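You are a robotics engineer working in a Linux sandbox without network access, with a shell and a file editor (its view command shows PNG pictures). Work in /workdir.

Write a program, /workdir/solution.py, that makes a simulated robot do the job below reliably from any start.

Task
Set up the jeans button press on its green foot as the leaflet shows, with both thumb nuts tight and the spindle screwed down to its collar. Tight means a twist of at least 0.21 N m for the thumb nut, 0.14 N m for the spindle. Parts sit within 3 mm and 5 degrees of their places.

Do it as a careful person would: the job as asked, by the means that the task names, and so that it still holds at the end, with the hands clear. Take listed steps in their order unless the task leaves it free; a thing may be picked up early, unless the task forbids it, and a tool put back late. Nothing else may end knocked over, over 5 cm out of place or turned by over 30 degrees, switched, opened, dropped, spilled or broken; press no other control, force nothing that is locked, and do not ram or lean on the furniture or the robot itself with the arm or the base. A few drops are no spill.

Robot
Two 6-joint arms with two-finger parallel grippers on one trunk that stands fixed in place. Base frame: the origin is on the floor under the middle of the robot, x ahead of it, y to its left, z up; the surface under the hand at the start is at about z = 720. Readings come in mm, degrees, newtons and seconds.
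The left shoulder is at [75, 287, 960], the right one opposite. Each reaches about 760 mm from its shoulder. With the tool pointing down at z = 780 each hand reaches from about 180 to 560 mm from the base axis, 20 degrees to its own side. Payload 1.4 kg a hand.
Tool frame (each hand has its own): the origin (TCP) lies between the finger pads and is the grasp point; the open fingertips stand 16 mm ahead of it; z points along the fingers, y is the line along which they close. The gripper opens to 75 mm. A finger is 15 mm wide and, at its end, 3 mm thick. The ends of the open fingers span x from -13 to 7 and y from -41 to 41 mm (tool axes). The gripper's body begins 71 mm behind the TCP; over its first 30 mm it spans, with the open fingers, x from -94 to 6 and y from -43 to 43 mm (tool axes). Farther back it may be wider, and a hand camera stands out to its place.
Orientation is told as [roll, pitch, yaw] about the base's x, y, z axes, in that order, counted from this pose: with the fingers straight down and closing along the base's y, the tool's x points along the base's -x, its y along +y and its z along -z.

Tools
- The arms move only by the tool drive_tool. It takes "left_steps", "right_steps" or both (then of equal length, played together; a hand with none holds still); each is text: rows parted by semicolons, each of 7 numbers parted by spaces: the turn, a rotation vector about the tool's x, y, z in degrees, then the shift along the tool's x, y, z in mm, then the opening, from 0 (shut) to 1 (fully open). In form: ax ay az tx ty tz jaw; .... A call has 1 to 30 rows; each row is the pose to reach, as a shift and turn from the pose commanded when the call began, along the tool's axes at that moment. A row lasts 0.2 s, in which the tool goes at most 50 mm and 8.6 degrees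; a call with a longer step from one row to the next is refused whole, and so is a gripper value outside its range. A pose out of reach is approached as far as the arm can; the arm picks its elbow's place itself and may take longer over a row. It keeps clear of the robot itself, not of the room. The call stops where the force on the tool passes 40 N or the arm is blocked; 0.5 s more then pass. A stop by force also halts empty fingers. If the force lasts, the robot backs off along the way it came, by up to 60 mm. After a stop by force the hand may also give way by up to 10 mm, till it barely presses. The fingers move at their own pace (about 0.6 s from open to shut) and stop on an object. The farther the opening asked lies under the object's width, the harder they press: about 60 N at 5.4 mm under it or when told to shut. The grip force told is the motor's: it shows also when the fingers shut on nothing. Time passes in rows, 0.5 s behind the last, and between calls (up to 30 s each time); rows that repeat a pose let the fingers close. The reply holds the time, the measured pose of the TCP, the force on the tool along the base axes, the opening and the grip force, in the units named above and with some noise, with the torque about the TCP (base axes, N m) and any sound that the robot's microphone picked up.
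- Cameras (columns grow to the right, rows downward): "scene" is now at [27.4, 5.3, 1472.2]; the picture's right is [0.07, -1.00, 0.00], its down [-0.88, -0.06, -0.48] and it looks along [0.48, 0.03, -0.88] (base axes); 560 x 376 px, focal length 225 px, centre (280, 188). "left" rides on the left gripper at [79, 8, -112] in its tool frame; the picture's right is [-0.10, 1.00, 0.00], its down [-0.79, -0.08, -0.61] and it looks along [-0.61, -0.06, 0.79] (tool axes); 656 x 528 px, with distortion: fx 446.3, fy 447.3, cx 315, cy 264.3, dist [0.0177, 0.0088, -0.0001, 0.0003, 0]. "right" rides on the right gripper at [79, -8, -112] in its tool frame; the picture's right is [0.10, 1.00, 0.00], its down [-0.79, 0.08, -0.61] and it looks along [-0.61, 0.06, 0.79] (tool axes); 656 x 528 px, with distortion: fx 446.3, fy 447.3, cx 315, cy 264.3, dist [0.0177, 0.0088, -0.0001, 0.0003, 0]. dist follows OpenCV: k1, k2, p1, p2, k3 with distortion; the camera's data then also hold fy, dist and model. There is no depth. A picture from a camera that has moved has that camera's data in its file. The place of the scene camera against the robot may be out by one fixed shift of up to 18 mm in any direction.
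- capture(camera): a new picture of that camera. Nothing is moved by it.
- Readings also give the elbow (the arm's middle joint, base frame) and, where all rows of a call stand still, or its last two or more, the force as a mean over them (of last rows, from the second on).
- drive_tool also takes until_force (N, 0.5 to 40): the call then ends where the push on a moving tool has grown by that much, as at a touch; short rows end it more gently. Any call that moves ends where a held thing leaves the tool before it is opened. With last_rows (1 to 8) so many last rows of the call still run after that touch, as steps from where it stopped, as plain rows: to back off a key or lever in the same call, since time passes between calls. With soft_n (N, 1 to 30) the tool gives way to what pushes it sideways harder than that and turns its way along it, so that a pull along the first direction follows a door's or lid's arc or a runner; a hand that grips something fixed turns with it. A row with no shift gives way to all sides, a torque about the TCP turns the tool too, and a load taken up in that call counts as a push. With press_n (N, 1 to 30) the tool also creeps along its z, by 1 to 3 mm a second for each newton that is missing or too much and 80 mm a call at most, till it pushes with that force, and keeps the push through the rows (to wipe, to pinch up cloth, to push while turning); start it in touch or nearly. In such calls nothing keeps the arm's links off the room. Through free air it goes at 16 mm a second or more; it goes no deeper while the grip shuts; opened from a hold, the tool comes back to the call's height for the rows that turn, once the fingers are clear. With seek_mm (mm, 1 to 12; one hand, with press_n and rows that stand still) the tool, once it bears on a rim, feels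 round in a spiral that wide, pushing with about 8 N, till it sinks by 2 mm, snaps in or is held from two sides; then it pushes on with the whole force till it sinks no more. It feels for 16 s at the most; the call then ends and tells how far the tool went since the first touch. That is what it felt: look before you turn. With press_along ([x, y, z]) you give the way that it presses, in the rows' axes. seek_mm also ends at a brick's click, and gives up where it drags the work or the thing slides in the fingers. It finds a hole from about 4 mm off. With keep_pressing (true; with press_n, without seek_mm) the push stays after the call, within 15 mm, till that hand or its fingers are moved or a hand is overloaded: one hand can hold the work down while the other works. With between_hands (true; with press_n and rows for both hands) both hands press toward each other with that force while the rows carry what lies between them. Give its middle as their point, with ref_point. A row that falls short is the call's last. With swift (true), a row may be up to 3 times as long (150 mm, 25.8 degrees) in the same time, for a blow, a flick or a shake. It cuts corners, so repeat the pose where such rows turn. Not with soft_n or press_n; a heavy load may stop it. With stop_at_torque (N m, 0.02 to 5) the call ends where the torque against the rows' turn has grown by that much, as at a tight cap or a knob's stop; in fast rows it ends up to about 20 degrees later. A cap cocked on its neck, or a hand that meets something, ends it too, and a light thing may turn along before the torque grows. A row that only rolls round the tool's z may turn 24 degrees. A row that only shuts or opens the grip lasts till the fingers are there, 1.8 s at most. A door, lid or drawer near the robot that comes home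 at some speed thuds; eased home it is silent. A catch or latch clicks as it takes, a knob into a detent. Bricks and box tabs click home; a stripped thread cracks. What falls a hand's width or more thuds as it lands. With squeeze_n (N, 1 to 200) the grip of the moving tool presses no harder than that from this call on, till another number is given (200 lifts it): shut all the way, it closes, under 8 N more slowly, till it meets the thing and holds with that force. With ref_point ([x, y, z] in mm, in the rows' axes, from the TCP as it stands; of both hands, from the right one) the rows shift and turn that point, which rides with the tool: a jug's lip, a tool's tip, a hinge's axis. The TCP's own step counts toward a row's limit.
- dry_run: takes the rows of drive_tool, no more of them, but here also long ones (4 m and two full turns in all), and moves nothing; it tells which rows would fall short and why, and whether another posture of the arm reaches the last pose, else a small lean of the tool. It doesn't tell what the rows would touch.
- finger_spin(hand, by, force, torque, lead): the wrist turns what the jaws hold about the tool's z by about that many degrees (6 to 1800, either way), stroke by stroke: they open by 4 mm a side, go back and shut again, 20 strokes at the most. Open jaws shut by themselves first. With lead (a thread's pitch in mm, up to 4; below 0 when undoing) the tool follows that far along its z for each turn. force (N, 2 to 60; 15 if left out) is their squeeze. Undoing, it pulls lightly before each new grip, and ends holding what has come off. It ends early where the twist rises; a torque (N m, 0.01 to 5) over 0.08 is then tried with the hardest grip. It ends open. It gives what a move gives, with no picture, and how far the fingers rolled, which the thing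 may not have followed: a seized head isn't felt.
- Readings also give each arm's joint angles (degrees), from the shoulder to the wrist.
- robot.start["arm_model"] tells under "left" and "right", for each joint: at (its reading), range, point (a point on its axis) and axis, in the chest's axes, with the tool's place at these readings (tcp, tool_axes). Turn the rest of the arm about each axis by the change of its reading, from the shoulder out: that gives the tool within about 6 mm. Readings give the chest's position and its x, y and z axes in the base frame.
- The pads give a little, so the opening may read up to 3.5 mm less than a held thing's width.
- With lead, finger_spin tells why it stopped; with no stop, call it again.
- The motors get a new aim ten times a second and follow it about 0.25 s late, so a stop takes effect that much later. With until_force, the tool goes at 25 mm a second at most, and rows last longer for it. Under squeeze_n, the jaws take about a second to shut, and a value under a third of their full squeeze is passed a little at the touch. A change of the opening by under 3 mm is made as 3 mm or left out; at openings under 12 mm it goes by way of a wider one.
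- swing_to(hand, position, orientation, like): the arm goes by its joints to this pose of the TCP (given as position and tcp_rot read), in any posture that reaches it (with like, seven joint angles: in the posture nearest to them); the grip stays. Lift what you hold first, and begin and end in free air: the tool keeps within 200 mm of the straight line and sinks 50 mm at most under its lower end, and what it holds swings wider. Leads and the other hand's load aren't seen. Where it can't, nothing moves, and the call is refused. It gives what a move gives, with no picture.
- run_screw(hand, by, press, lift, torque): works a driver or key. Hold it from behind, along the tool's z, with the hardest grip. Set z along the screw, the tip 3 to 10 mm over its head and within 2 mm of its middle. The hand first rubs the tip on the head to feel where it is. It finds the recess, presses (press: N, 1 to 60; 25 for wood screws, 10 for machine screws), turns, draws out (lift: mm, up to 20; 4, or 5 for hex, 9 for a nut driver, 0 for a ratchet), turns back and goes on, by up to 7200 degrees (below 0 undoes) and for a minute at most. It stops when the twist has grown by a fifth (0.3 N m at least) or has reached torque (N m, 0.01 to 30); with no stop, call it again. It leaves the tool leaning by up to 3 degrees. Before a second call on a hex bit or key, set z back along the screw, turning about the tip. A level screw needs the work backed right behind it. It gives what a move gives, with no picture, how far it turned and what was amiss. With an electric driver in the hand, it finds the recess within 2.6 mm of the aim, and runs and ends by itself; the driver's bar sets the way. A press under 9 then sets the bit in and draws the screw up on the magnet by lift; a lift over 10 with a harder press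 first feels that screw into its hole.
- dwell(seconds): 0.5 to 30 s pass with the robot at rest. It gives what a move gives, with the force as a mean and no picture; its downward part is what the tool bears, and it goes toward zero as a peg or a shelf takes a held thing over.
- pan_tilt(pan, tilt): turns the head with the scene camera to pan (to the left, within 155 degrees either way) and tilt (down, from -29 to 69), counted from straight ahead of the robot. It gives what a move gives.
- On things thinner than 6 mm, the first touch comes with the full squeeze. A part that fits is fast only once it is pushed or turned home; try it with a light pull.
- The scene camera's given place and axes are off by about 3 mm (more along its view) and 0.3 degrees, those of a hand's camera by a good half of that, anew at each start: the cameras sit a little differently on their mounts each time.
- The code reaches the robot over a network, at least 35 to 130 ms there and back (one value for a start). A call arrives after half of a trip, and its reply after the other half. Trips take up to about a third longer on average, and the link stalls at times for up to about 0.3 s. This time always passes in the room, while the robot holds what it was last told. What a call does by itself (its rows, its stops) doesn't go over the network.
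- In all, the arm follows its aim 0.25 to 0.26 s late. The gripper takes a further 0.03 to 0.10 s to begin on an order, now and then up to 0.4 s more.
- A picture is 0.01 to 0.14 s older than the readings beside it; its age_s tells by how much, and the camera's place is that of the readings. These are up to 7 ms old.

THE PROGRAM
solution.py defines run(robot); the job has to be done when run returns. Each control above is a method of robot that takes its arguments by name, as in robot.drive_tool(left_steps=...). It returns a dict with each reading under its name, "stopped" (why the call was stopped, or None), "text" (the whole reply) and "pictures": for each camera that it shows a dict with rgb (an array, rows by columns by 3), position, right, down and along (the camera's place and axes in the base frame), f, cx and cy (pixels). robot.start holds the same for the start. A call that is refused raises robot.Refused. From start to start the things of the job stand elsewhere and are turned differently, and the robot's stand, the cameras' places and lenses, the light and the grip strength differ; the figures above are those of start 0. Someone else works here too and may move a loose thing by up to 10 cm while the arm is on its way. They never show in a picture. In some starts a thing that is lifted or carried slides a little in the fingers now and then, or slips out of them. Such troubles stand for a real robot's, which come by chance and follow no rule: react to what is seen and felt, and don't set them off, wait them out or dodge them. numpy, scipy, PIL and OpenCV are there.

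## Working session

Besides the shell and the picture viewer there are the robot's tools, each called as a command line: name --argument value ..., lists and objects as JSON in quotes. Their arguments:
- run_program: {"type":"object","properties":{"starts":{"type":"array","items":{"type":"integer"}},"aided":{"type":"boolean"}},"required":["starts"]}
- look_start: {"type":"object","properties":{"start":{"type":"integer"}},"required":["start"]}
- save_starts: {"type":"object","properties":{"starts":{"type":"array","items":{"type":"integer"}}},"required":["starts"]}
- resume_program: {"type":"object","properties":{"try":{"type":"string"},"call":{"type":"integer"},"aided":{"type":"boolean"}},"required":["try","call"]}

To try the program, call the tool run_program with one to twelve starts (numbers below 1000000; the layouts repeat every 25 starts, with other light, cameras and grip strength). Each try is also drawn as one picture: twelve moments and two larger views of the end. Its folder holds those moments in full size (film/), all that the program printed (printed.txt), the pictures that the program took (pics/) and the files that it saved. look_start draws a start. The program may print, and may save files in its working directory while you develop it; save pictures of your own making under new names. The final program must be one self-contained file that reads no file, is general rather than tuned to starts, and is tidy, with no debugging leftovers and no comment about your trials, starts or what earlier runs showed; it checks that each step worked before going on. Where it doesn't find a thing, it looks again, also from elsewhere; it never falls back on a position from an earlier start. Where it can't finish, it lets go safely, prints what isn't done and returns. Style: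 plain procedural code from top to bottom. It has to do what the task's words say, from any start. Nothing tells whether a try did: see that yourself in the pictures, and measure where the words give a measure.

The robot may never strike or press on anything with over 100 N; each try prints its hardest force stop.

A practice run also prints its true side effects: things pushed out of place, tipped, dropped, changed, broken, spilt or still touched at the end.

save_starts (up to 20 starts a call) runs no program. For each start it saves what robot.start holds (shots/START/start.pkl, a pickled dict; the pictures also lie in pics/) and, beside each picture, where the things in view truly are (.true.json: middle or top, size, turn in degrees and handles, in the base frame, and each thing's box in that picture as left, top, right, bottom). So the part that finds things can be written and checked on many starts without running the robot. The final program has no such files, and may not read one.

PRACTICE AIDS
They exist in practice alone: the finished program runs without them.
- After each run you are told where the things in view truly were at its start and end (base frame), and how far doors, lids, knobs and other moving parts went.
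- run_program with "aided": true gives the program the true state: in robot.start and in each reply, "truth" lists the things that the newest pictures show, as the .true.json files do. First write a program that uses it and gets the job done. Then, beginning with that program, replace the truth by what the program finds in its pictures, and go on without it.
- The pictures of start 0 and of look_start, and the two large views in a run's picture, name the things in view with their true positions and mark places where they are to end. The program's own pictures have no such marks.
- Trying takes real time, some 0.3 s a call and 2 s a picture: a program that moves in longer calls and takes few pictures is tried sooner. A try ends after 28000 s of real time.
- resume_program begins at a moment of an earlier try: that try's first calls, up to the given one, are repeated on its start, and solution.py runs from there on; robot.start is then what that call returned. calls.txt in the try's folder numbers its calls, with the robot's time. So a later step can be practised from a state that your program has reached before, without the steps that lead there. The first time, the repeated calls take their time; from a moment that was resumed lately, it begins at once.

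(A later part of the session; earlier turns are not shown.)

```bash
cd /workdir && cat src/j_put.py src/k_screw.py src/l_run.py src/z_debug.py
```

```text
# ---------------------------------------------------------------- putting a part on the press

# Sliding a leaning part over its rim until it drops in. Each stage: the lean, the shift along the slide,
# the height over the rim, the push along the slide, the push down, and the wiggle about the vertical.
SLIDE = np.array([(10, -3.5, 4, 0, 0, 0), (10, -3.5, -0.5, 0, 3, 0), (10, 1.5, -3, 2.5, 3, 0), (7, 1.5, -4, 2.5, 3, 2),
                  (0, 0.5, -7, 1.2, 3, 0)])


def on_press(name, seat, by_bridge):
    """A fitted part's prisms. They only hide the foot, unless it is the bridge and its edges are wanted."""
    model = moved(MODELS[name], seat[0, 3], seat[2, 3])
    if name == 'bridge' and by_bridge:
        return model[:3]
    return [dict(p, kind='cover') for p in model if p['kind'] != 'hole']


def see_press(view, plan, place, sigma):
    """Measures where the foot shows in this view, past the part at place."""
    name, foot = plan['name'], plan['foot']
    model = MODELS['foot'] + [p for fitted, seat in STATE['fitted'] for p in on_press(fitted, seat, name == 'spindle')]
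    shadow = grown(silhouette(view, MODELS[name], place), 4)
    top = (inv(foot) @ place)[2, 3] + MODELS[name][0]['z'][1]
    if name in ('plate', 'sleeve') and top < STUD_TOP - 4:
        for side in (-1, 1):
            shadow &= ~grown(silhouette(view, [rod(side * POST_X, 4, top + 3, STUD_TOP, 'steel')], foot), 5)
    found = fit(view, model, foot, [sigma] * 3 + [0.12, 0.12, 0.15], reaches=(8, 6, 4, 3, 2), hidden=view['hidden'] | shadow)
    say('  press', round(found['share'], 2), found['good'], untwist(inv(foot) @ found['place']))  #D
    if found['share'] > 0.45:
        plan['foot'] = found['place']


def holding_at(plan, yaw=None):
    """The tool's pose with which the held part is on its seat."""
    seat, held = plan['foot'] @ plan['seat'], plan['held']
    turn_by = (plan['seat_yaw'] if yaw is None else yaw) - yaw_of(seat @ inv(held))
    if PARTS[plan['name']]['period'] == 180:
        turn_by = 180 * round(turn_by / 180)
    return seat @ flat(yaw=turn_by) @ inv(held)


def rise_of(plan):
    """How high the held part is over its seat."""
    return (inv(plan['foot'] @ plan['seat']) @ tool(plan['hand']) @ plan['held'])[2, 3]


def measure(plan, sigma):
    view = look(plan['hand'])
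    in_hand(view, plan, 1)
    see_press(view, plan, view['tool'] @ plan['held'], sigma)


def carry(plan, goal):
    """Takes the held part over everything to a pose of the tool."""
    travel(plan['hand'], goal, higher=PARTS[plan['name']]['below'] + plan['how']['tip'])


def bring(plan, rise):
    """Carries the part to a place over its seat from which the hand's camera sees the posts."""
    plan['foot'] = foot_place()
    over = flat(z=rise + 14) @ holding_at(plan)
    aside = over[:2, 1] * 34 * (PARTS[plan['name']]['period'] == 180)
    views = [flat(*(side * aside)) @ over for side in (1, -1)]
    carry(plan, raised(plan['hand'], max(views, key=lambda T: room(plan['hand'], T)), 0))
    measure(plan, 2)


def mouth_of(plan):
    """The point of the held part that first meets the press, in the tool's frame."""
    return apply(plan['held'], [0, 0, -PARTS[plan['name']]['pin']])


def line_up(plan, rise, looks=2):
    """Holds the part at rise over its seat, in line with it."""
    hand = plan['hand']
    for _ in range(looks):
        come_down(hand, flat(z=rise) @ holding_at(plan), mouth_of(plan), 0.8, 2)
        measure(plan, 0.7)
        off = miss(hand, flat(z=rise) @ holding_at(plan), mouth_of(plan))
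        say('   lined', pose_error(tool(hand), flat(z=rise) @ holding_at(plan), mouth_of(plan)))  #D
        if off < 1.3:
            return
    if off > 6:
        raise Trouble('it does not come in line with its place')


def steer(plan, path, force=(0, 0, 0)):
    stopped = follow(plan['hand'], path, force=force)
    if stopped or not holds(plan):
        raise Trouble(stopped or 'it has slipped out of the fingers')


def sink(plan, rise):
    """Goes down toward rise over the seat, in short steps. Returns whether the way was free."""
    start = rise_of(plan)
    levels = np.linspace(start, rise, int(np.ceil(max(start - rise, 1) / 5.5)) + 1)
    for high, low in zip(levels, levels[1:]):
        steer(plan, [flat(z=z) @ holding_at(plan) for z in np.linspace(high, low, 4)[1:]])
        if rise_of(plan) > low + 4:
            rep(plan, '  blocked')  #D
            return False
    rep(plan, '  sunk')  #D
    return True


def leaning(plan, way, lean, along, rise, yaw=0.0):
    """The tool's pose with which the part leans toward way about its mouth, which lies along way from its seat."""
    T = holding_at(plan)
    mouth = apply(T, mouth_of(plan))
    return pose(turn(lean * np.cross([0, 0, 1], way)) @ about(2, yaw), mouth + along * way + [0, 0, rise]) @ flat(*-mouth) @ T


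def slide_ways(plan, rim):
    """The ways in which the part may lean for a slide, the roomiest first."""
    yaws = (90, 270) if PARTS[plan['name']]['period'] == 180 else range(0, 360, 45)
    ways = [apply(flat(yaw=yaw_of(plan['foot']) + yaw), [1, 0, 0]) for yaw in yaws]
    rated = [(ease(plan['hand'], leaning(plan, way, SLIDE[0, 0], 0, rim - 4), 18, plan['how']['width'], press_things()), way)
             for way in ways]
    say('  ways', np.array([r for r, _ in rated]) * 10)  #D
    best = max(rating for rating, _ in rated)
    return [way for rating, way in sorted(rated, key=lambda r: -r[0]) if rating > 0.4 * best]


def slide_in(plan, rim, way):
    """Slides the leaning part over the rim, so that the pin's low edge dips into the hole and is led in."""
    forward = 1 if PARTS[plan['name']]['pin'] else -1
    come_down(plan['hand'], leaning(plan, way, SLIDE[0, 0], forward * SLIDE[0, 1], rim + SLIDE[0, 2]), mouth_of(plan), 1.2, 2)
    for stage, (start, end) in enumerate(zip(SLIDE, SLIDE[1:])):
        if stage == 3 and rise_of(plan) > rim - 3:
            steer(plan, [leaning(plan, way, start[0], 0, rim + z) for z in (0, 4, 8)])
            return False
        path, forces = [], []
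        for share in np.arange(1, 9) / 8:
            lean, along, rise, ahead, down, wiggle = start + (end - start) * share
            path.append(leaning(plan, way, lean, forward * along, rim + rise, wiggle * np.sin(2 * np.pi * share)))
            forces.append(forward * ahead * way - [0, 0, down])
        steer(plan, path, forces)
        rep(plan, '   slide')  #D
    return True


def pass_rim(plan, rim):
    """Gets the part's mouth past a rim: straight down if it will go, else by sliding it there."""
    line_up(plan, rim + 4)
    if sink(plan, rim - 7) and rise_of(plan) < rim - 4.5:
        return
    for way in (slide_ways(plan, rim) * 6)[:6]:
        line_up(plan, rim + 5, 1)
        if slide_in(plan, rim, way):
            return
    raise Trouble('it does not go into its place')


def work_down(plan, rise):
    """Takes the part down to rise over its seat, and rocks it where it binds."""
    ways = [apply(flat(yaw=yaw), [1, 0, 0]) for yaw in range(0, 360, 45)]
    for rock in (0, 1.2, 1.2, 1.8, 1.8, 2.4, 2.4):
        sink(plan, rise - 1)
        level = rise_of(plan) - 2
        steer(plan, [leaning(plan, way, rock, 0, level) for way in ways] + [leaning(plan, ways[0], 0, 0, level)], [0, 0, -4])
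        measure(plan, 0.5)
        rep(plan, '  pushed')  #D
        if rise_of(plan) < rise + 2.2:
            return
    raise Trouble('it sticks short of its place')


def let_go(plan, spare_gap):
    """Takes the push off the part, opens the fingers and lifts them clear of it."""
    hand = plan['hand']
    STATE['load'][hand] = 0.0
    follow(hand, [tool(hand)])
    set_fingers(hand, plan['how']['width'] + spare_gap)
    STATE['plan'] = None
    move(hand, raised(hand, tool(hand), tool(hand)[2, 3] + 25), step=10)


def set_down(plan, spot):
    """Stands the held part on the table."""
    plan.update(foot=spot, seat=flat())
    carry(plan, flat(z=30) @ holding_at(plan))
    in_hand(look(plan['hand']), plan, 2)
    come_down(plan['hand'], flat(z=8) @ holding_at(plan), tolerance=3, tries=2)
    sink(plan, -7)
    place = tool(plan['hand']) @ plan['held']
    let_go(plan, SPARE_GAP)
    STATE['astray'] = [(1.0, plan['name'], flat(*place[:2, 3], spot[2, 3], yaw_of(place)))]
    look(plan['hand'])  #D
    say('  TRUE', truth(plan['name']))  #D


def seen_on_seat(view, plan, rises):
    """Looks in the view for the part at about these heights over its seat. Returns its pose against the seat, or None."""
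    name = plan['name']
    see_press(view, plan, flat(z=rises[0]) @ plan['foot'] @ plan['seat'], 1)
    seat, period = plan['foot'] @ plan['seat'], PARTS[name]['period']
    sigma = [1.5, 1.5, 4, 2, 2, {0: 0.01, 60: 8, 180: 1.5}[period]]
    fits = [fit(view, upper(name), seat @ flat(z=rise, yaw=yaw), sigma, reaches=(10, 8, 6, 4, 3, 2), hidden=post_mask(view, seat))
            for rise in rises for yaw in (range(0, 60, 12) if period == 60 else [0])]
    found = max(fits, key=lambda f: f['share'] * (f['good'] > 15))
    say('  seen', name, round(found['share'], 2), found['good'], untwist(inv(seat) @ found['place']), 'TRUE', [t for t in truth(name) if np.hypot(*(t[0][:2] - seat[:2, 3])) < 30])  #D
    return inv(seat) @ found['place'] if found['share'] > 0.42 and found['good'] > 15 else None


def seen_in_line(plan, rise):
    """The part's pose against its seat, where it has to stand in line with it."""
    for _ in range(2):
        seen = seen_on_seat(look(plan['hand']), plan, [rise])
        if seen is not None and apart(seen, flat()) < 3.5 and lean_of(seen) < 5:
            return seen
    raise Trouble('it is not to be seen in its place')


def resting(name):
    """How high the part comes to rest over its seat before it is turned."""
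    return THREAD if 'pitch' in PARTS[name] else 0.0


def put_on(plan):
    """Lowers the held part into its hole or over its posts, and lets go."""
    rims, rest = PARTS[plan['name']]['rims'], resting(plan['name'])
    bring(plan, rims[0] + 4)
    for rim in rims:
        pass_rim(plan, rim)
    work_down(plan, rest)
    let_go(plan, 5)
    if seen_in_line(plan, rest)[2, 3] > rest + 3:
        raise Trouble('it stands short of its place')


# ---------------------------------------------------------------- screwing

STROKE_GAP = 14.0
TWIST_MARGIN = 0.1   # N m, for the joints' friction in the reading


def arc(plan, start, end, rise, pitch=0.0):
    """Tool poses that turn about the thread's axis from one yaw to another."""
    yaws = np.linspace(start, end, max(int(np.ceil(abs(end - start) / 7.5)), 1) + 1)[1:]
    return [flat(z=rise + pitch * (yaw - start) / 360) @ holding_at(plan, yaw) for yaw in yaws]


def turn_through(plan, start, end, rise, push=0.0):
    """Turns the held part clockwise along its thread. Returns the twist that the wrist reads at the end."""
    steer(plan, arc(plan, start, end, rise, PARTS[plan['name']]['pitch']), [0, 0, -push])
    return STATE['reply'][plan['hand'] + '_torque'][2]


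def start_nut(plan):
    """Sets the held nut on its stud and turns it till a light pull doesn't take it off."""
    hand, rim = plan['hand'], PARTS['nut']['rims'][0]
    first, last = stroke_range(hand, plan['how'], foot_place() @ plan['seat'], plan['tilt'], rim + 15, press_things())
    plan['seat_yaw'] = first
    bring(plan, rim + 4)
    for _ in range(6):
        line_up(plan, rim + 4)
        sink(plan, THREAD - 5)
        turn_through(plan, first, last, min(rise_of(plan), THREAD), push=4)
        rise = rise_of(plan)
        rep(plan, 'turned')  #D
        steer(plan, line(tool(hand), flat(z=8) @ tool(hand), 2))
        rep(plan, 'pulled')  #D
        measure(plan, 0.5)
        if rise_of(plan) < min(rise + 4.5, rim + 2):
            let_go(plan, STROKE_GAP)
            return
        move(hand, flat(z=rim + 12) @ holding_at(plan, last))
        glide(hand, arc(plan, last, first, rim + 12))
    raise Trouble('its thread does not take')


def plan_strokes(name, seat):
    """The hand and tilt that give the longest strokes."""
    how, options = GRIPS[name], []
    for hand in SIDE:
        for tilt in TILTS:
            first, last = stroke_range(hand, how, foot_place() @ seat, tilt, THREAD + 25, press_things())
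            span = (first - last) // how['period'] * how['period'] if how['period'] else first - last
            middle = (first + last) / 2
            rating = min(span, 200) - abs(tilt - 15) + 15 * (not parked(hand))
            options.append((rating, hand, tilt, middle + span / 2, middle - span / 2))
    _, hand, tilt, first, last = max(options)
    if first == last:
        raise Trouble('no hand can turn it')
    say('strokes', hand, tilt, first, last)  #D
    return dict(name=name, how=how, hand=hand, tilt=tilt, seat=seat, foot=foot_place(), seat_yaw=first,
                first=first, last=last, held=inv(grip_pose(how, flat(), 0, tilt)))


def next_hold(plan, rise):
    """Looks at the part on its thread. Returns its rise, and the yaw at which the fingers fit it for a stroke."""
    seen, period = seen_in_line(plan, rise), plan['how']['period']
    if not period:
        return seen[2, 3], plan['first']
    return seen[2, 3], plan['first'] + 6 - (plan['first'] + 6 - yaw_of(plan['foot'] @ plan['seat'] @ seen)) % period


def stroke(plan, start, rise, push, enough):
    """One stroke, in short steps near the seat. Returns the last twist, and whether it has held at enough."""
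    part, last = PARTS[plan['name']], plan['last']
    yaw, held = start, 0
    while yaw > last and held < 2:
        step = 4 if held else part['step'] if rise < 3 else 360
        level = max(rise - part['pitch'] * (start - yaw) / 360, 0)
        end = yaw - step if held else max(yaw - step, last)
        wrench = turn_through(plan, yaw, end, level, push)
        held = held + 1 if wrench > enough else 0
        yaw = end
        say('  twist', wrench, 'grip', STATE['reply'][plan['hand'] + '_gripper_force'], 'gap', gap_of(plan['hand']), 'rise', rise, rise_of(plan)) if wrench > 0.2 or yaw <= last else 0  #D
    return wrench, held == 2


def screw_down(name, seat, rise):
    """Turns a part that sits on its thread, stroke by stroke, until it is down and tight.

    The fingers' squeeze limits the twist, as they slip. It is raised until the wrist reads enough."""
    plan, part = plan_strokes(name, seat), PARTS[name]
    hand, first, last, gap = plan['hand'], plan['first'], plan['last'], plan['how']['width'] + STROKE_GAP
    park(other(hand))
    travel(hand, flat(z=rise + 25) @ holding_at(plan), gap)
    rise, start = next_hold(plan, rise)
    move(hand, flat(z=rise) @ holding_at(plan, start), step=8)
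    advance = part['pitch'] * (first - last) / 360
    squeeze, idle, unseen, spent, due = part['turning'], [0.1], 0, 0.0, rise
    while spent < due + 5 + 6 * advance:
        STATE['plan'] = plan
        set_fingers(hand, 0, squeeze)
        friction = min(np.median(idle), 0.2)
        wrench, tight = stroke(plan, start, rise, 3 * (rise > THREAD - 1.5), friction + part['tight'] + TWIST_MARGIN)
        if tight:
            let_go(plan, STROKE_GAP)
            if seen_in_line(plan, 0)[2, 3] > 2.5:
                raise Trouble('it is tight before it is down')
            return
        if rise > 3:
            idle.append(wrench)
        elif wrench > friction + 0.6 * part['tight'] or spent > due + 2.5:
            squeeze = min(1.25 * squeeze, 2.2 * part['turning'])
        set_fingers(hand, gap)
        STATE['plan'] = None
        rise, spent, unseen, start = max(rise - advance, 0), spent + advance, unseen + 1, first
        glide(hand, arc(plan, last, first, rise))
        if unseen > 2 or wrench > friction + 0.6 * part['tight']:
            (rise, start), unseen = next_hold(plan, rise), 0
            if start != first:
                glide(hand, arc(plan, first, start, rise))
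    raise Trouble('it turns without getting tight')


# ---------------------------------------------------------------- the job

STEPS = [('die', flat(z=FOOT_TOP)), ('sleeve', flat(-POST_X, 0, FOOT_TOP)), ('sleeve', flat(POST_X, 0, FOOT_TOP)),
         ('plate', flat(z=FOOT_TOP + 36)), ('bridge', flat(z=POST_TOP)), ('nut', flat(-POST_X, 0, POST_TOP + 18)),
         ('nut', flat(POST_X, 0, POST_TOP + 18)), ('spindle', flat(z=POST_TOP + 26))]


def start_state(robot):
    STATE.clear()
    STATE.update({'robot': robot, 'reply': robot.start, 'errors': np.zeros(28), 'foot views': [], 'head shift': flat(),
                  'head': None, 'adrift': set(SIDE), 'clouds': {}, 'fitted': [], 'loose': [], 'astray': [],
                  'plan': None})
    STATE['command'] = {hand: read_pose(hand) for hand in SIDE}
    STATE['mount'] = {hand: inv(read_pose(hand)) @ camera_pose(robot.start['pictures'][hand]) for hand in SIDE}
    STATE['gap'] = {hand: FULL_GAP for hand in SIDE}
    STATE['load'] = {hand: 0.0 for hand in SIDE}
    STATE['bias'] = {hand: np.zeros(6) for hand in SIDE}
    STATE['strain'] = {hand: np.zeros(6) for hand in SIDE}


def recover():
    """After a trouble, fingers that hold nothing firmly open and rise."""
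    plan = STATE['plan']
    if plan and not (holds(plan) and 'seat' in plan and STATE['load'][plan['hand']]):
        let_go(plan, 8)


def rise_on_press(name, seat):
    """How high the part stands over its seat, or None if it isn't there. One that sits badly is noted as astray."""
    plan = dict(name=name, seat=seat, foot=foot_place())
    view = look_at(apply(foot_place() @ seat, [0, 0, 15]), max(clear_height(), TABLE + seat[2, 3] + 100))
    rises = np.r_[np.arange(0, PARTS[name]['rims'][-1] - 4, 8), PARTS[name]['rims']]
    seen = seen_on_seat(view, plan, rises) if view else None
    if seen is None:
        return None
    if apart(seen, flat()) < 3 and lean_of(seen) < 5 and seen[2, 3] < resting(name) + 2.5:
        return seen[2, 3]
    STATE['astray'] = [(1.0, name, foot_place() @ seat @ seen)]
    return None


def fit_part(name, seat):
    """Tries until the part is on its seat."""
    for attempt in range(8):
        try:
            recover()
            rise = rise_on_press(name, seat) if attempt and not STATE['plan'] else None
            if rise is None:
                plan = STATE['plan'] or take(name, seat, attempt)
                (start_nut if name == 'nut' else put_on)(plan)
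            if 'pitch' in PARTS[name]:
                screw_down(name, seat, THREAD - 1 if rise is None else rise)
            STATE['fitted'].append((name, seat))
            say('FITTED', name, attempt)  #D
            return
        except Trouble as trouble:
            print('The %s: %s.' % (name, str(trouble).split(' (the readings')[0].split(';')[0]))
            say('TROUBLE', name, trouble, truth(name))  #D
    raise Trouble('the %s is not in its place' % name)


def run(robot):
    start_state(robot)
    find_foot()
    for name, seat in STEPS:
        fit_part(name, seat)
    for hand in SIDE:
        park(hand)
    head_view(0, 58)  #D
    print('DONE')  #D

import pickle, time, zlib
np.set_printoptions(precision=1, suppress=True, linewidth=220)
def drawn(view, scale=1, last=9):
    im=np.clip(view['rgb'][:,:,::-1],0,255).astype(np.uint8); im=cv2.resize(im,None,fx=scale,fy=scale,interpolation=cv2.INTER_CUBIC)
    cs,_=cv2.findContours(cv2.resize(view['hidden'],None,fx=scale,fy=scale),cv2.RETR_LIST,cv2.CHAIN_APPROX_NONE); cv2.drawContours(im,cs,-1,(255,128,0),1)
    for T,M,good in view.get('drawn',[])[-last:]:
        uv=(project(view,apply(T,M['points']))+.5)*scale-.5
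        for p,g in zip(uv,good): cv2.circle(im,tuple(int(round(x)) for x in p),1,(0,255,255) if g else (255,0,255),-1)
    return im[::-1,::-1].copy()
import copy, traceback
KEPT=[]; DEBUG=open('debug.txt','a',buffering=1) if __name__!='dev' else None
def say(*a):
    print('[%d %.0f]'%(CALLS[0],STATE['reply']['time_s']),*[round(float(x),2) if isinstance(x,(float,np.floating)) else ({k:round(float(v),2) if isinstance(v,(float,np.floating)) else v for k,v in x.items()} if isinstance(x,dict) else x) for x in a],file=DEBUG)
SNAPS={}; CALLS=[0]; TRACE=[]; TRUTH=[None]; RAW=[None]
def trace(hand,options):
    r=STATE['reply']; TRACE.append(dict(call=CALLS[0],hand=hand,cmd=STATE['command'][hand].copy(),read=read_pose(hand),tool=tool(hand),options=options,F=r[hand+'_wrist_force'],T=r[hand+'_torque'],gap=gap_of(hand),grip=r[hand+'_gripper_force'],stopped=r['stopped'],t=r['time_s'],text=extra(r)))
    if 'sound' in r['text'] or 'heard' in r['text']: say('   SOUND',extra(r))
def rep(plan, tag):
    h = plan['hand']; r = STATE['reply']
    say(tag, 'rise', rise_of(plan), 'xy', (tool(h) @ plan['held'])[:2, 3] - (plan['foot'] @ plan['seat'])[:2, 3], 'lag', lag(h), 'T', r[h + '_torque'][2], 'F', r[h + '_wrist_force'][2], 'gap', gap_of(h), r[h + '_gripper_force'])
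def extra(r):
    return ' | '.join(l for l in r['text'].splitlines() if not l.startswith(('time_s','left_','right_','chest','head pan')))
def restore(robot):
    import zlib,base64
    STATE.clear(); STATE.update(pickle.loads(zlib.decompress(base64.b64decode(SAVED[1])))); CALLS[0]=SAVED[0]
    STATE.update(robot=robot,reply=robot.start,clouds={}); STATE.setdefault('strain',{h:np.zeros(6) for h in SIDE}); STATE.setdefault('astray',[]); STATE['surroundings']=[m.astype(float) for m in STATE['surroundings']]
def truth(name):
    return [(t['centre'],t['yaw'],t.get('tilt')) for t in TRUTH[0] or [] if name in t['name']]
def keep(hand,view):
    KEPT.append(dict(call=CALLS[0],hand=hand,raw={k:x for k,x in RAW[0].items() if k!='rgb'},truth=TRUTH[0],gap=gap_of(hand) if hand in SIDE else 0,camera=view['camera'],tool=view.get('tool'),joints=view.get('joints'),drawn=view.setdefault('drawn',[]),hidden=zlib.compress(np.packbits(view['hidden']).tobytes())))
class Spy:
    def __init__(s,r): s.r=r; s.start=r.start; s.Refused=r.Refused
    def __getattr__(s,n):
        def f(**k):
            SNAPS[CALLS[0]]=pickle.dumps({a:v for a,v in STATE.items() if a not in('robot','reply','clouds','surroundings')})
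            out=getattr(s.r,n)(**k); CALLS[0]+=1
            if n=='capture': RAW[0]=out['pictures'][k['camera']]; TRUTH[0]=out.get('truth')
            return out
        return f
def snapshot():
    return copy.deepcopy({k:v for k,v in STATE.items() if k not in('robot','reply','clouds')})
def debug_run(f):
    def g(robot):
        try: f(Spy(robot))
        except Exception: print(traceback.format_exc()[-160:]); say(traceback.format_exc()[-1200:])
        pickle.dump(dict(snaps=SNAPS,trace=TRACE,state=snapshot(),views=KEPT),open('log.pkl','wb'))
    return g
run=debug_run(run)
```

```bash
cd /workdir && cat src/c_vision.py src/d_survey.py src/e_calib.py
```

```text
# ---------------------------------------------------------------- pictures

FINGER_FRONT = np.array([(7, 0, -70), (7, 0, 12), (4, 0, 16), (4, 3, 16), (7, 3.5, 12), (7, 4.7, 2),
                         (7, 8, -15), (7, 11, -22), (7, 18, -36), (7, 36, -70)], float)
FINGER_PAD = np.array([(7, 0, -70), (7, 0, 12), (4, 0, 16), (-4, 0, 16), (-7, 0, 13.5), (-22.5, 0, -5),
                       (-76, 0, -70)], float)
FACES = np.r_[[(np.cos(a), np.sin(a), 0) for a in np.arange(24) * np.pi / 12], [(0, 0, 1), (0, 0, -1)]]
FAR_RIM, NEAR_RIM, BOTTOM_RIM, OUTLINE, HOLE_RIM = range(5)
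EDGE_WEIGHT = np.array([1, 0.6, 0.7, 1, 0.8])


def ramp(x, zero, one):
    return np.clip((x - zero) / (one - zero), 0, 1)


def camera_pose(picture):
    U, _, V = np.linalg.svd(np.array([picture['right'], picture['down'], picture['along']]).T)
    return pose(U @ V, picture['position'])


def prepare(picture):
    """A view: the picture balanced on the table's white, its colour maps and its lens."""
    rgb = cv2.GaussianBlur(picture['rgb'].astype(np.float32), (0, 0), 0.7)
    pixels = rgb[::4, ::4].reshape(-1, 3)
    top = pixels.max(1)
    pale = (pixels.min(1) > 0.7 * top) & (top > 70) & (top < 250)
    white = np.median(pixels[pale], 0) if pale.sum() > 200 else np.full(3, 170.0)
    rgb = rgb * (170 / white).astype(np.float32)
    r, g, b = cv2.split(cv2.GaussianBlur(rgb, (0, 0), 0.6))
    level = np.maximum(np.maximum(r, g), b) + 10
    warm = ramp((r - b) / level, 0.18, 0.35) * ramp(g / (r + 1), 0.42, 0.55)
    tint = dict(green=ramp((g - np.maximum(r, 0.85 * b)) / level, 0.07, 0.25), brass=warm, wood=warm,
                red=ramp((r - 1.6 * np.maximum(g, b)) / level, 0.1, 0.35), dark=ramp(level, 200, 20),
                black=ramp(level, 110, 70) * ramp(np.abs(r - g) + np.abs(g - b), 30, 15))
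    tint['steel'] = 1 - np.clip(tint['green'] + tint['red'] + warm, 0, 1)
    return dict(rgb=rgb, tint=tint, hidden=np.zeros(r.shape, np.uint8), camera=camera_pose(picture),
                f=np.array([picture['f'], picture.get('fy', picture['f'])]),
                centre=np.array([picture['cx'], picture['cy']]), dist=np.array(picture.get('dist', np.zeros(5)), float))


def project(view, points):
    """Pixels of points given in the camera's frame."""
    x = points[:, :2] / np.maximum(points[:, 2:], 5)
    r2 = np.minimum((x * x).sum(1, keepdims=True), 2)
    k1, k2, p1, p2, k3 = view['dist']
    x = x * (1 + r2 * (k1 + r2 * (k2 + r2 * k3))) + 2 * x[:, :1] * x[:, 1:] * [p1, p2] + (r2 + 2 * x * x) * [p2, p1]
    return x * view['f'] + view['centre']


def onto_level(view, pixel, z):
    """Where the ray through a pixel meets the height z."""
    x = np.asarray(pixel, float)
    guess = (x - view['centre']) / view['f']
    for _ in range(3):
        guess = guess + (x - project(view, np.array([[*guess * 100, 100]]))[0]) / view['f']
    ray, eye = view['camera'][:3, :3] @ [*guess, 1], view['camera'][:3, 3]
    return eye + ray * (z - eye[2]) / min(ray[2], -0.05)


def fill(image, pixels, value=1):
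    cv2.fillPoly(image, [np.round(np.clip(pixels, -5000, 5000) * 16).astype(np.int32)], value, shift=4)


def finger_mask(view, mount, gap):
    """The part of a hand camera's picture that the gripper covers."""
    mask = np.zeros_like(view['hidden'])
    for side in (-1, 1):
        for face in (FINGER_FRONT, FINGER_PAD):
            fill(mask, project(view, apply(inv(mount), (face + [0, gap / 2, 0]) * [1, side, 1])))
    a, b = project(view, apply(inv(mount), [(-35, -60, -48), (-35, 60, -48)]))
    way = (b - a) / np.linalg.norm(b - a) * 1000
    fill(mask, np.array([a - way, b + way, b + way + [0, 2000], a - way + [0, 2000]]))
    return mask


def outlines(view, model, T):
    """For each prism from the lowest up: itself, the pixels of its top rim and those of its outline."""
    for p in sorted(model, key=lambda p: (p['z'][1], p['kind'] == 'hole')):
        low, top = (project(view, apply(T, np.c_[p['rim'], np.full(len(p['rim']), z)])) for z in p['z'])
        both = top if p['kind'] == 'hole' else np.r_[low, top]
        yield p, top, cv2.convexHull(both.astype(np.float32))[:, 0]


def silhouette(view, model, place):
    mask = np.zeros_like(view['hidden'])
    for _, _, outline in outlines(view, model, inv(view['camera']) @ place):
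        fill(mask, outline)
    return mask


def grown(mask, pixels):
    return cv2.dilate(mask, cv2.getStructuringElement(cv2.MORPH_ELLIPSE, (2 * pixels + 1, 2 * pixels + 1)))


def features(rgb):
    """Colour and darkness, all zero on the bare table."""
    r, g, b = cv2.split(rgb)
    total = r + g + b + 45
    return cv2.merge([3 * (r - g) / total, 2 * (g - b) / total, 0.7 * np.clip(1 - total / 555, 0, 1)])


def search(view, model, place, span, yaws=(0,), shrink=2):
    """Slides a painted model over the picture. Returns the best likeness (1 is perfect) and that place."""
    best = (0.0, place)
    if 'features' not in view:
        seen = (view['hidden'] == 0).astype(np.float32)
        view['features'] = np.dstack([features(view['rgb']) * seen[..., None], seen])
    height, width = view['hidden'].shape
    for yaw in yaws:
        turned = place @ flat(yaw=yaw)
        T = inv(view['camera']) @ turned
        shapes = list(outlines(view, model, T))
        pixels = np.vstack([outline for _, _, outline in shapes])
        band = 3 * shrink
        low = np.maximum(np.floor(pixels.min(0)) - band, -span).astype(int)
        size = (np.minimum(pixels.max(0) + band, [width + span, height + span]) - low).astype(int) // shrink + 1
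        if T[2, 3] < 40 or size.min() < 4:
            continue
        canvas = np.full((3 * size[1], 3 * size[0], 4), (170, 170, 170, 0), np.float32)
        for p, top, outline in shapes:
            for face, colour in zip((outline, top), PAINT[p['colour']][::-1]):
                fill(canvas, (face - low + 0.5) * 3 / shrink - 0.5, (*colour, 1))
        canvas = cv2.GaussianBlur(cv2.resize(canvas, tuple(size), interpolation=cv2.INTER_AREA), (0, 0), 1.0 / shrink)
        wanted = features(canvas[..., :3].copy())
        near = grown((canvas[..., 3] > 0.3).astype(np.uint8), 3).astype(np.float32)
        steps = span // shrink
        corner = np.float32([[1, 0, steps * shrink - low[0]], [0, 1, steps * shrink - low[1]]])
        patch = cv2.warpAffine(view['features'], corner, tuple((size + 2 * steps) * shrink))
        patch = cv2.resize(patch, tuple(size + 2 * steps), interpolation=cv2.INTER_AREA)
        there, energy = patch[..., :3].copy(), (wanted ** 2).sum(2)
        likeness = 2 * cv2.matchTemplate(there, wanted, cv2.TM_CCORR) / (
            cv2.matchTemplate((there ** 2).sum(2), near, cv2.TM_CCORR)
            + cv2.matchTemplate(0.15 + 0.85 * patch[..., 3], energy, cv2.TM_CCORR) + 1e-3)
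        row, column = np.unravel_index(likeness.argmax(), likeness.shape)
        if likeness[row, column] > best[0]:
            middle = apply(turned, [0, 0, np.mean(model[0]['z'])])
            pixel = project(view, apply(inv(view['camera']), [middle]))[0] + (np.array([column, row]) - steps) * shrink
            best = (float(likeness[row, column]), flat(*(onto_level(view, pixel, middle[2]) - middle)) @ turned)
    return best


def edges(model, eye):
    """Points on the edges that show from eye, with their tangents, outward ways, prisms and roles."""
    found = []

    def add(points, tangent, outward, index, role):
        n = len(points)
        found.append(np.c_[points, np.broadcast_to(tangent, (n, 3)), np.broadcast_to(outward, (n, 3)),
                           np.full(n, index), np.broadcast_to(role, n)])

    for index, p in enumerate(model):
        z0, z1 = p['z']
        rim = np.c_[p['rim'], np.full(len(p['rim']), z1)]
        out = np.c_[p['out'], np.zeros(len(rim))]
        along = np.cross([0, 0, 1], out)
        facing = ((eye - rim) * out).sum(1) > 0
        if p['kind'] == 'hole':
            add(rim, along, -out, index, HOLE_RIM)
        if p['kind'] != 'solid':
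            continue
        add(rim, along, out, index, np.where(facing, NEAR_RIM, FAR_RIM))
        add(rim[facing] - [0, 0, z1 - z0], along[facing], out[facing], index, BOTTOM_RIM)
        middle = p['at'] - eye[:2]
        if p['lobes'] or np.linalg.norm(np.maximum(np.abs(middle) - p['core'], 0)) < p['radius'] + 1:
            continue
        corners = middle + p['core'] * [(1, 1), (-1, 1), (-1, -1), (1, -1)]
        ahead = np.arctan2(middle[1], middle[0])
        bearing = wrap(np.arctan2(corners[:, 1], corners[:, 0]) - ahead, 2 * np.pi)
        half = np.arcsin(np.minimum(p['radius'] / np.hypot(*corners.T), 1))
        count = max(2, int((z1 - z0) / 2))
        heights = z0 + (z1 - z0) * (np.arange(count) + 0.5) / count
        for side in (-1, 1):
            k = np.argmax(side * bearing + half)
            angle = ahead + bearing[k] + side * (half[k] + np.pi / 2)
            way = np.array([np.cos(angle), np.sin(angle), 0])
            line = np.c_[np.tile(eye[:2] + corners[k] + p['radius'] * way[:2], (count, 1)), heights]
            add(line, [0, 0, 1], way, index, OUTLINE)
    found = np.vstack(found)
    start, way = found[:, :3] @ FACES.T, (eye - found[:, :3]) @ FACES.T
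    way[np.abs(way) < 1e-9] = 1e-9
    shows = np.ones(len(found), bool)
    for index, p in enumerate(model):
        if p['kind'] != 'hole':
            sides = FACES[:24, :2] @ p['at'] + np.abs(FACES[:24, :2]) @ p['core'] + p['radius']
            t = (np.r_[sides, p['z'][1] - 0.2, -p['z'][0] - 0.2] - start) / way
            misses = np.where(way < 0, t, 0).max(1).clip(0) >= np.where(way > 0, t, 1).min(1)
            shows &= misses | (found[:, 9] == index)
    found = found[shows]
    return found[:, :3], found[:, 3:6], found[:, 6:9], found[:, 9].astype(int), found[:, 10].astype(int)


def sample(image, pixels):
    return cv2.remap(image, pixels.astype(np.float32), None, cv2.INTER_LINEAR, borderMode=cv2.BORDER_REPLICATE)


def match_edges(view, model, T, reach, hidden):
    """Looks across each edge of the model for the picture's edge, up to reach pixels away."""
    points, tangents, outward, index, role = edges(model, inv(T)[:3, 3])
    pixels = project(view, apply(T, points))
    shows = ((pixels > 4) & (pixels < np.array(hidden.shape[::-1]) - 5)).all(1)
    shows[shows] = hidden[tuple(np.round(pixels[shows, ::-1]).astype(int).T)] == 0
    if shows.sum() < 8:
        return None
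    points, tangents, outward, index, role, pixels = (a[shows] for a in (points, tangents, outward, index, role, pixels))
    along = project(view, apply(T, points + 0.2 * tangents)) - pixels
    along /= np.linalg.norm(along, axis=1, keepdims=True) + 1e-9
    normal = np.c_[-along[:, 1], along[:, 0]]
    normal[((project(view, apply(T, points + 0.2 * outward)) - pixels) * normal).sum(1) < 0] *= -1
    steps = np.arange(-2 * reach - 6, 2 * reach + 7) * 0.5
    grid = pixels[:, None] + steps[None, :, None] * normal[:, None]
    profile = sum(sample(view['rgb'], grid + k * along[:, None]) for k in (-1.2, 0, 1.2)) / 3
    slope = np.linalg.norm(profile[:, 7:-5] - profile[:, 5:-7], axis=2)
    contrast = slope / ((profile[:, 7:-5] + profile[:, 5:-7]).mean(2) / 2 + 30)
    likely = np.ones_like(slope)
    for i in np.unique(index):
        p, mine = model[i], index == i
        dark_hole = p['kind'] == 'hole' and p['colour'] == 'black'
        tint = sample(view['tint']['dark' if dark_hole else p['colour']], grid[mine])
        inside, outside = tint[:, 1:-11], tint[:, 11:-1]
        if dark_hole:
            likely[mine] = np.clip(0.15 + 4 * (outside - inside), 0.1, 1)
        elif p['colour'] == 'steel':
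            likely[mine] = np.clip(0.6 + inside - outside, 0.1, 1)
        else:
            likely[mine] = np.where(role[mine, None] == NEAR_RIM, 0.7 * np.minimum(inside, outside),
                                    np.clip(1.75 * inside - 1.5 * outside, 0, 1))
    peak = np.zeros_like(slope, bool)
    peak[:, 1:-1] = (slope[:, 1:-1] >= slope[:, :-2]) & (slope[:, 1:-1] > slope[:, 2:])
    steps = steps[6:-6]
    score = peak * likely * contrast / (contrast + 0.12) * np.exp(-0.5 * (steps / (0.8 * reach)) ** 2)
    score *= sample(hidden, grid[:, 6:-6]) == 0
    rows, best = np.arange(len(score)), score.argmax(1).clip(1, len(steps) - 2)
    before, at, after = (slope[rows, best + k] for k in (-1, 0, 1))
    shift = steps[best] + 0.25 * np.clip((before - after) / np.minimum(before - 2 * at + after, -1e-6), -1, 1)
    weight = np.where(score[rows, best] > 0.08, np.minimum(score[rows, best] / 0.5, 1), 0) * EDGE_WEIGHT[role]
    return dict(points=points, normal=normal, pixels=pixels + shift[:, None] * normal, weight=weight, index=index)


def edge_errors(view, T, match):
    """How far each matched edge lies from the model's, and how that changes with the model's pose."""
    points = apply(T, match['points'])
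    scaled = match['normal'] * view['f']
    z = points[:, 2:]
    slope = np.c_[scaled / z, -(scaled * points[:, :2]).sum(1, keepdims=True) / z ** 2] @ T[:3, :3]
    errors = ((match['pixels'] - project(view, points)) * match['normal']).sum(1)
    return errors, np.c_[slope, np.radians(np.cross(match['points'], slope))]


def fit(view, model, expected, sigma, start=None, reaches=(10, 6, 4, 3, 2), hidden=None):
    """The place at which the model's edges lie on the picture's. Sigma tells how sure the expected place is."""
    hidden = view['hidden'] if hidden is None else hidden
    prior = np.diag(1 / np.square(np.array(sigma, float)))
    T0 = inv(view['camera']) @ expected
    T = T0 if start is None else inv(view['camera']) @ start
    for reach in reaches:
        match = match_edges(view, model, T, reach, hidden)
        if match is None:
            return dict(place=expected, good=0, share=0.0)
        for scale in (0.6, 0.35, 0.25):
            errors, J = edge_errors(view, T, match)
            weight = match['weight'] / (1 + (errors / max(scale * reach, 0.5)) ** 2) ** 2 / max(1, 0.1 * reach ** 2)
            info = J.T @ (J * weight[:, None])
            T = T @ twist(np.linalg.solve(info + prior, J.T @ (weight * errors) - prior @ untwist(inv(T0) @ T)))
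    good = (np.abs(edge_errors(view, T, match)[0]) < 1) & (match['weight'] > 0)
    view.setdefault('drawn', []).append((T, dict(points=match['points'].astype(np.float16)), good))  #D
    return dict(place=view['camera'] @ T, info=info, good=int(good.sum()), share=good.mean())


# ---------------------------------------------------------------- finding things with the head camera

def blobs(view):
    """The coloured patches within the arms' range: their colour, middle and area in square mm."""
    tint = view['tint']
    red = tint['red'] > 0.3
    for colour, mask in (('green', tint['green'] > 0.4), ('red', red),
                         ('warm', (tint['wood'] > 0.3) & (grown(red.astype(np.uint8), 2) == 0))):
        closed = cv2.morphologyEx(mask.astype(np.uint8), cv2.MORPH_CLOSE, np.ones((3, 3), np.uint8))
        _, _, stats, middles = cv2.connectedComponentsWithStats(closed)
        for area, pixel in zip(stats[1:, 4], middles[1:]):
            middle = onto_level(view, pixel, TABLE + 15)
            scale = np.linalg.norm(middle - view['camera'][:3, 3]) / view['f'][0]
            if middle[0] > 150 and min(np.hypot(*(middle - arm_base(hand))[:2]) for hand in SIDE) < 820:
                yield colour, middle, area * scale ** 2


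# What a patch may be: name, colour, least and most area, turn after which it looks the same.
SIGHTS = [('foot', 'green', 6000, 26000, 180), ('bridge', 'green', 1200, 9000, 180), ('sleeve', 'red', 150, 2600, 0),
          ('nut', 'warm', 150, 2200, 0), ('full block', 'warm', 3500, 18000, 360),
          ('plate on rest', 'warm', 250, 6000, 180)]


def sightings(view, shrink=1):
    """What a view shows of the kit, the best likeness first: (likeness, name, place)."""
    seen = []
    for colour, middle, area in blobs(view):
        for name, wanted, least, most, period in SIGHTS:
            if colour != wanted or not least < area < most:
                continue
            likeness, place = search(view, MODELS[name], flat(*middle[:2], TABLE), (12 if period else 3) * shrink,
                                     range(0, max(period, 1), 15), shrink)
            if period and likeness > 0.5:
                likeness, place = search(view, MODELS[name], place, 2 * shrink, range(-9, 10, 3), shrink)
            seen.append((likeness, name, place))
    kept = []
    for sight in sorted(seen, key=lambda s: -s[0]):
        if sight[0] > 0.55 and all(apart(sight[2], other[2]) > 24 for other in kept):
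            kept.append(sight)
    return kept


CELL = 5.0
MAP_CORNER, MAP_SIZE = np.array([0.0, -900.0]), (200, 360)


def cells(points):
    return np.clip(np.round((points[..., :2] - MAP_CORNER) / CELL).astype(int), 0, np.array(MAP_SIZE) - 1)


def map_surroundings(view, known):
    """Distance maps to the low and to the tall things that are no part of the job: trays, cards and walls."""
    grey = view['rgb'].mean(2)
    lines = cv2.morphologyEx(grey, cv2.MORPH_BLACKHAT, np.ones((5, 5), np.uint8)) > 7
    bare = (grey > 105) & (np.ptp(view['rgb'], axis=2) < 22) & ~lines
    for model, place in known:
        bare |= grown(silhouette(view, model, place), 5) > 0
    bare = cv2.morphologyEx(bare.astype(np.uint8), cv2.MORPH_OPEN, np.ones((9, 9), np.uint8))
    ground = np.c_[np.indices(MAP_SIZE).reshape(2, -1).T * CELL + MAP_CORNER, np.full(np.prod(MAP_SIZE), TABLE)]
    free = sample(bare, project(view, apply(inv(view['camera']), ground)).reshape(*MAP_SIZE, 2))
    own = [place[:2, 3] for _, place in known] + [(x, y) for x in (0, 300) for y in (-400, 400)]
    cv2.fillConvexPoly(free, cv2.convexHull(cells(np.array(own))[:, ::-1].astype(np.int32)), 1)
    labels = cv2.connectedComponents(free, connectivity=4)[1]
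    _, labels, stats, _ = cv2.connectedComponentsWithStats((labels != labels[tuple(cells(known[0][1][:2, 3]))]).astype(np.uint8))
    tall = (stats[:, 2:4].max(1) * CELL > 300)[labels] & (labels > 0)
    return [cv2.distanceTransform((~mask).astype(np.uint8), cv2.DIST_L2, 5) * CELL for mask in (labels > 0, tall)]


# ---------------------------------------------------------------- where the hands truly are

# The unknown errors: for each arm six joint offsets and the camera's seat, then the foot's x, y, yaw and z.
OFFSETS = {'left': slice(0, 6), 'right': slice(12, 18)}
SEATS = {'left': slice(6, 12), 'right': slice(18, 24)}
ERROR_SIZES = np.r_[np.tile([0.8, 0.8, 1.2, 2.2, 1.3, 2.7, 1.7, 1.7, 2.2, 0.22, 0.22, 0.22], 2), 14, 14, 3, 2]
GIVE = np.array([0, 0.04, 0, 0.55, 0.2, 0.1])   # degrees for each N m, not shown in the readings


def sag(hand, q):
    """How far the joints give under the arm's weight and its load."""
    T, axes, points = chain(hand, q)
    centres = np.array([(points[1] + points[2]) / 2, (points[2] + points[3]) / 2, points[3], points[4],
                        points[4] + 70 * T[:3, 2], apply(T, [79, 0, -112]), T[:3, 3]])
    masses = np.array([1.3, 1.0, 0.45, 0.4, 0.65, 0.08, STATE['load'][hand]])
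    levers = np.cross(axes[:, None], centres[None] - points[:, None])[..., 2]
    return -9.81e-3 * GIVE * ((levers * (np.arange(6)[:, None] <= [1, 2, 3, 4, 5, 5, 5])) @ masses)


def read_pose(hand):
    reply = STATE['reply']
    R = Rotation.from_euler('xyz', reply[hand + '_tcp_rot'], degrees=True).as_matrix()
    return pose(R @ DOWN, reply[hand + '_position'])


def true_joints(hand, read):
    q = joints(hand, read)
    return q + STATE['errors'][OFFSETS[hand]] + sag(hand, q)


def read_joints(hand, T):
    q = joints(hand, T) - STATE['errors'][OFFSETS[hand]]
    return q - sag(hand, q)


def tool(hand):
    return chain(hand, true_joints(hand, read_pose(hand)))[0]


def mount(hand):
    return STATE['mount'][hand] @ twist(STATE['errors'][SEATS[hand]])


def foot_place():
    x, y, yaw, z = STATE['errors'][24:]
    return STATE['foot'] @ flat(x, y, z, yaw)


def swings(axes, points, T):
    """How T moves, in its own frame, for each degree about each of the axes."""
    return np.r_[T[:3, :3].T @ np.radians(np.cross(axes, T[:3, 3] - points)).T, T[:3, :3].T @ axes.T]


def solve_errors():
    """Finds the errors with which all pictures of the foot agree best."""
    for step in range(4):
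        normal = np.diag(1 / ERROR_SIZES ** 2)
        pull = -normal @ STATE['errors']
        foot = foot_place()
        for hand, q, seen, info in STATE['foot views']:
            T, axes, points = chain(hand, q + STATE['errors'][OFFSETS[hand]])
            camera = T @ mount(hand)
            by_joints = swings(axes, points, foot)
            J = np.zeros((6, 28))
            J[:, OFFSETS[hand]] = by_joints
            J[:, SEATS[hand]] = np.c_[np.r_[foot[:3, :3].T @ camera[:3, :3], np.zeros((3, 3))],
                                      swings(camera[:3, :3].T, camera[:3, 3], foot)]
            J[[0, 1, 5, 2], [24, 25, 26, 27]] = -1
            miss = untwist(inv(foot) @ camera @ seen)
            noise = 0.08 ** 2 * by_joints @ by_joints.T + np.diag([0.2, 0.2, 0.2, 0.05, 0.05, 0.05]) ** 2
            weight = np.linalg.inv(np.linalg.inv(info + 1e-4 * np.eye(6)) + noise)
            if step > 1:
                weight /= 1 + miss @ weight @ miss / 30
            normal += J.T @ weight @ J
            pull -= J.T @ weight @ miss
        STATE['errors'] = STATE['errors'] + np.linalg.solve(normal, pull)


def look(hand):
    """A view from the hand's camera, placed where the camera truly is."""
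    STATE['reply'] = STATE['robot'].dwell(seconds=0.5)
    view = prepare(STATE['robot'].capture(camera=hand)['pictures'][hand])
    view['joints'] = true_joints(hand, view['camera'] @ inv(STATE['mount'][hand]))
    view['tool'] = chain(hand, view['joints'])[0]
    view['camera'] = view['tool'] @ mount(hand)
    view['hand'], view['hidden'] = hand, grown(finger_mask(view, mount(hand), gap_of(hand)), 6)
    keep(hand, view)  #D
    return view
```

```bash
cd /workdir && cat t_plan2.py show.py sub.py; ls runs | tail -30; du -sh runs
```

```text
from t_plan import *
import time
_r=pickle.load(open('shots/0/start.pkl','rb')); STATE['reply']=_r; STATE['mount']={h:inv(read_pose(h))@camera_pose(_r['pictures'][h]) for h in SIDE}; STATE['astray']=[]
for s in map(int,sys.argv[1:]) if len(sys.argv)>1 else range(25):
    STATE.update(errors=np.zeros(28),clouds={},fitted=[],foot=foot_of(s),surroundings=[np.full(MAP_SIZE,500.)]*2,taken=set())
    th,g=layout(s); d,sp=g('cup die')[0],g('spindle')[0]; way=(sp[:3,3]-d[:3,3])/85
    B=flat(*(d[:3,3]+45*way),np.degrees(np.arctan2(way[1],way[0])))
    STATE['loose']=[(1,'bridge',T) for T in g('bridge')]+[(1,'sleeve',T) for T in g('spring sleeve')]+[(1,'nut',T) for T in g('thumb nut')]+[(1,'full block',B)]+[(1,'plate on rest',T) for T in g('punch plate')]
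    out='%2d'%s
    for name,seat,_ in STEPS:
        seen_as,_,inside=holder(name); c=[x for x in STATE['loose'] if x[1]==seen_as]
        if not c: continue
        ways=ways_to_seat(name,seat)
        ps=[(plan_grip(GRIPS[name],x[2]@inside,ways),x) for x in c]
        if not any(p for p,_ in ps): ps=[(plan_relay(name,x[2]@inside,ways),x) for x in c]
        p,x=max(ps,key=lambda p:(p[0] or {'ease':0})['ease'])
        out+=' %s:%s'%(name[:3],'%s%d/%.2f'%(p['hand'][0],p['tilt'],p['ease']) if p else 'NONE')
        if p and name=='die': out+='(%d)'%wrap(p['seat_yaw']-yaw_of(foot_place()),180)
        if p and 'spot' in p: out+='[%d,%d,%d>%s]'%(p['how']['width'],p['how']['shift'],p['how']['roll'],p['spot'][:2,3].round())
        if p and best_viewpoint(p['hand'],apply(x[2],[0,0,15]),p['yaw'],5,890) is None: out+='NOVIEW'
        if name!='die': STATE['loose']=[y for y in STATE['loose'] if y is not x]
        STATE['fitted'].append((name,seat))
    print(out,flush=True)
from dev import *
import sys,glob,os
def load(run):
    d=glob.glob('/workdir/runs/'+run+'*')[0] if not os.path.isdir('/workdir/runs/'+run) else '/workdir/runs/'+run
    L=pickle.load(open(d+'/log.pkl','rb'))
    fs=sorted([f for f in glob.glob(d+'/pics/*.png') if not os.path.basename(f).startswith('000_')],key=lambda f:int(os.path.basename(f).split('_')[0]))
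    for v,f in zip(L['views'],fs[-len(L['views']):]): v['file']=f
    return d,L
def get(d,v):
    f=v['file']
    V=prepare(dict(v['raw'],rgb=cv2.imread(f)[:,:,::-1])); V['camera']=v['camera']; V['tool']=v['tool']; V['drawn']=v['drawn']
    V['hidden']=np.unpackbits(np.frombuffer(zlib.decompress(v['hidden']),np.uint8) if isinstance(v['hidden'],bytes) else v['hidden'])[:V['hidden'].size].reshape(V['hidden'].shape); return V
if __name__=='__main__':
    d,L=load(sys.argv[1]); ims=[]
    for c in sys.argv[2:]:
        v=min(L['views'],key=lambda v:abs(v['call']-int(c))); im=drawn(get(d,v))
        im=im[110:528,70:590].copy() if v['hand']!='scene' else cv2.resize(im[::-1,::-1],(520,418))
        cv2.putText(im,str(v['call']),(5,20),0,0.7,(0,0,255),2); ims.append(im)
    n=3 if len(ims)>4 or len(ims)==3 else 2
    while len(ims)%n: ims.append(ims[0]*0)
    cv2.imwrite('/workdir/v/a.png',np.vstack([np.hstack(ims[i:i+n]) for i in range(0,len(ims),n)]))
def sub(f,a,b,n=1):
    f='/workdir/src/'+f if '/' not in f else f
    s=open(f).read(); assert a in s,(f,a); open(f,'w').write(s.replace(a,b) if n==0 else s.replace(a,b,n))
026_start0
027_start0
028_start0
029_start0
030_start0
031_start0
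031_start1
031_start2
031_start3
031_start5
031_start7
032_start0
033_start0
034_start0
035_start3
036_start3
037_start0
038_start0
039_start0
039_start1
039_start10
039_start11
039_start2
039_start3
039_start4
039_start5
039_start6
039_start7
039_start8
039_start9
1.9G	runs
```

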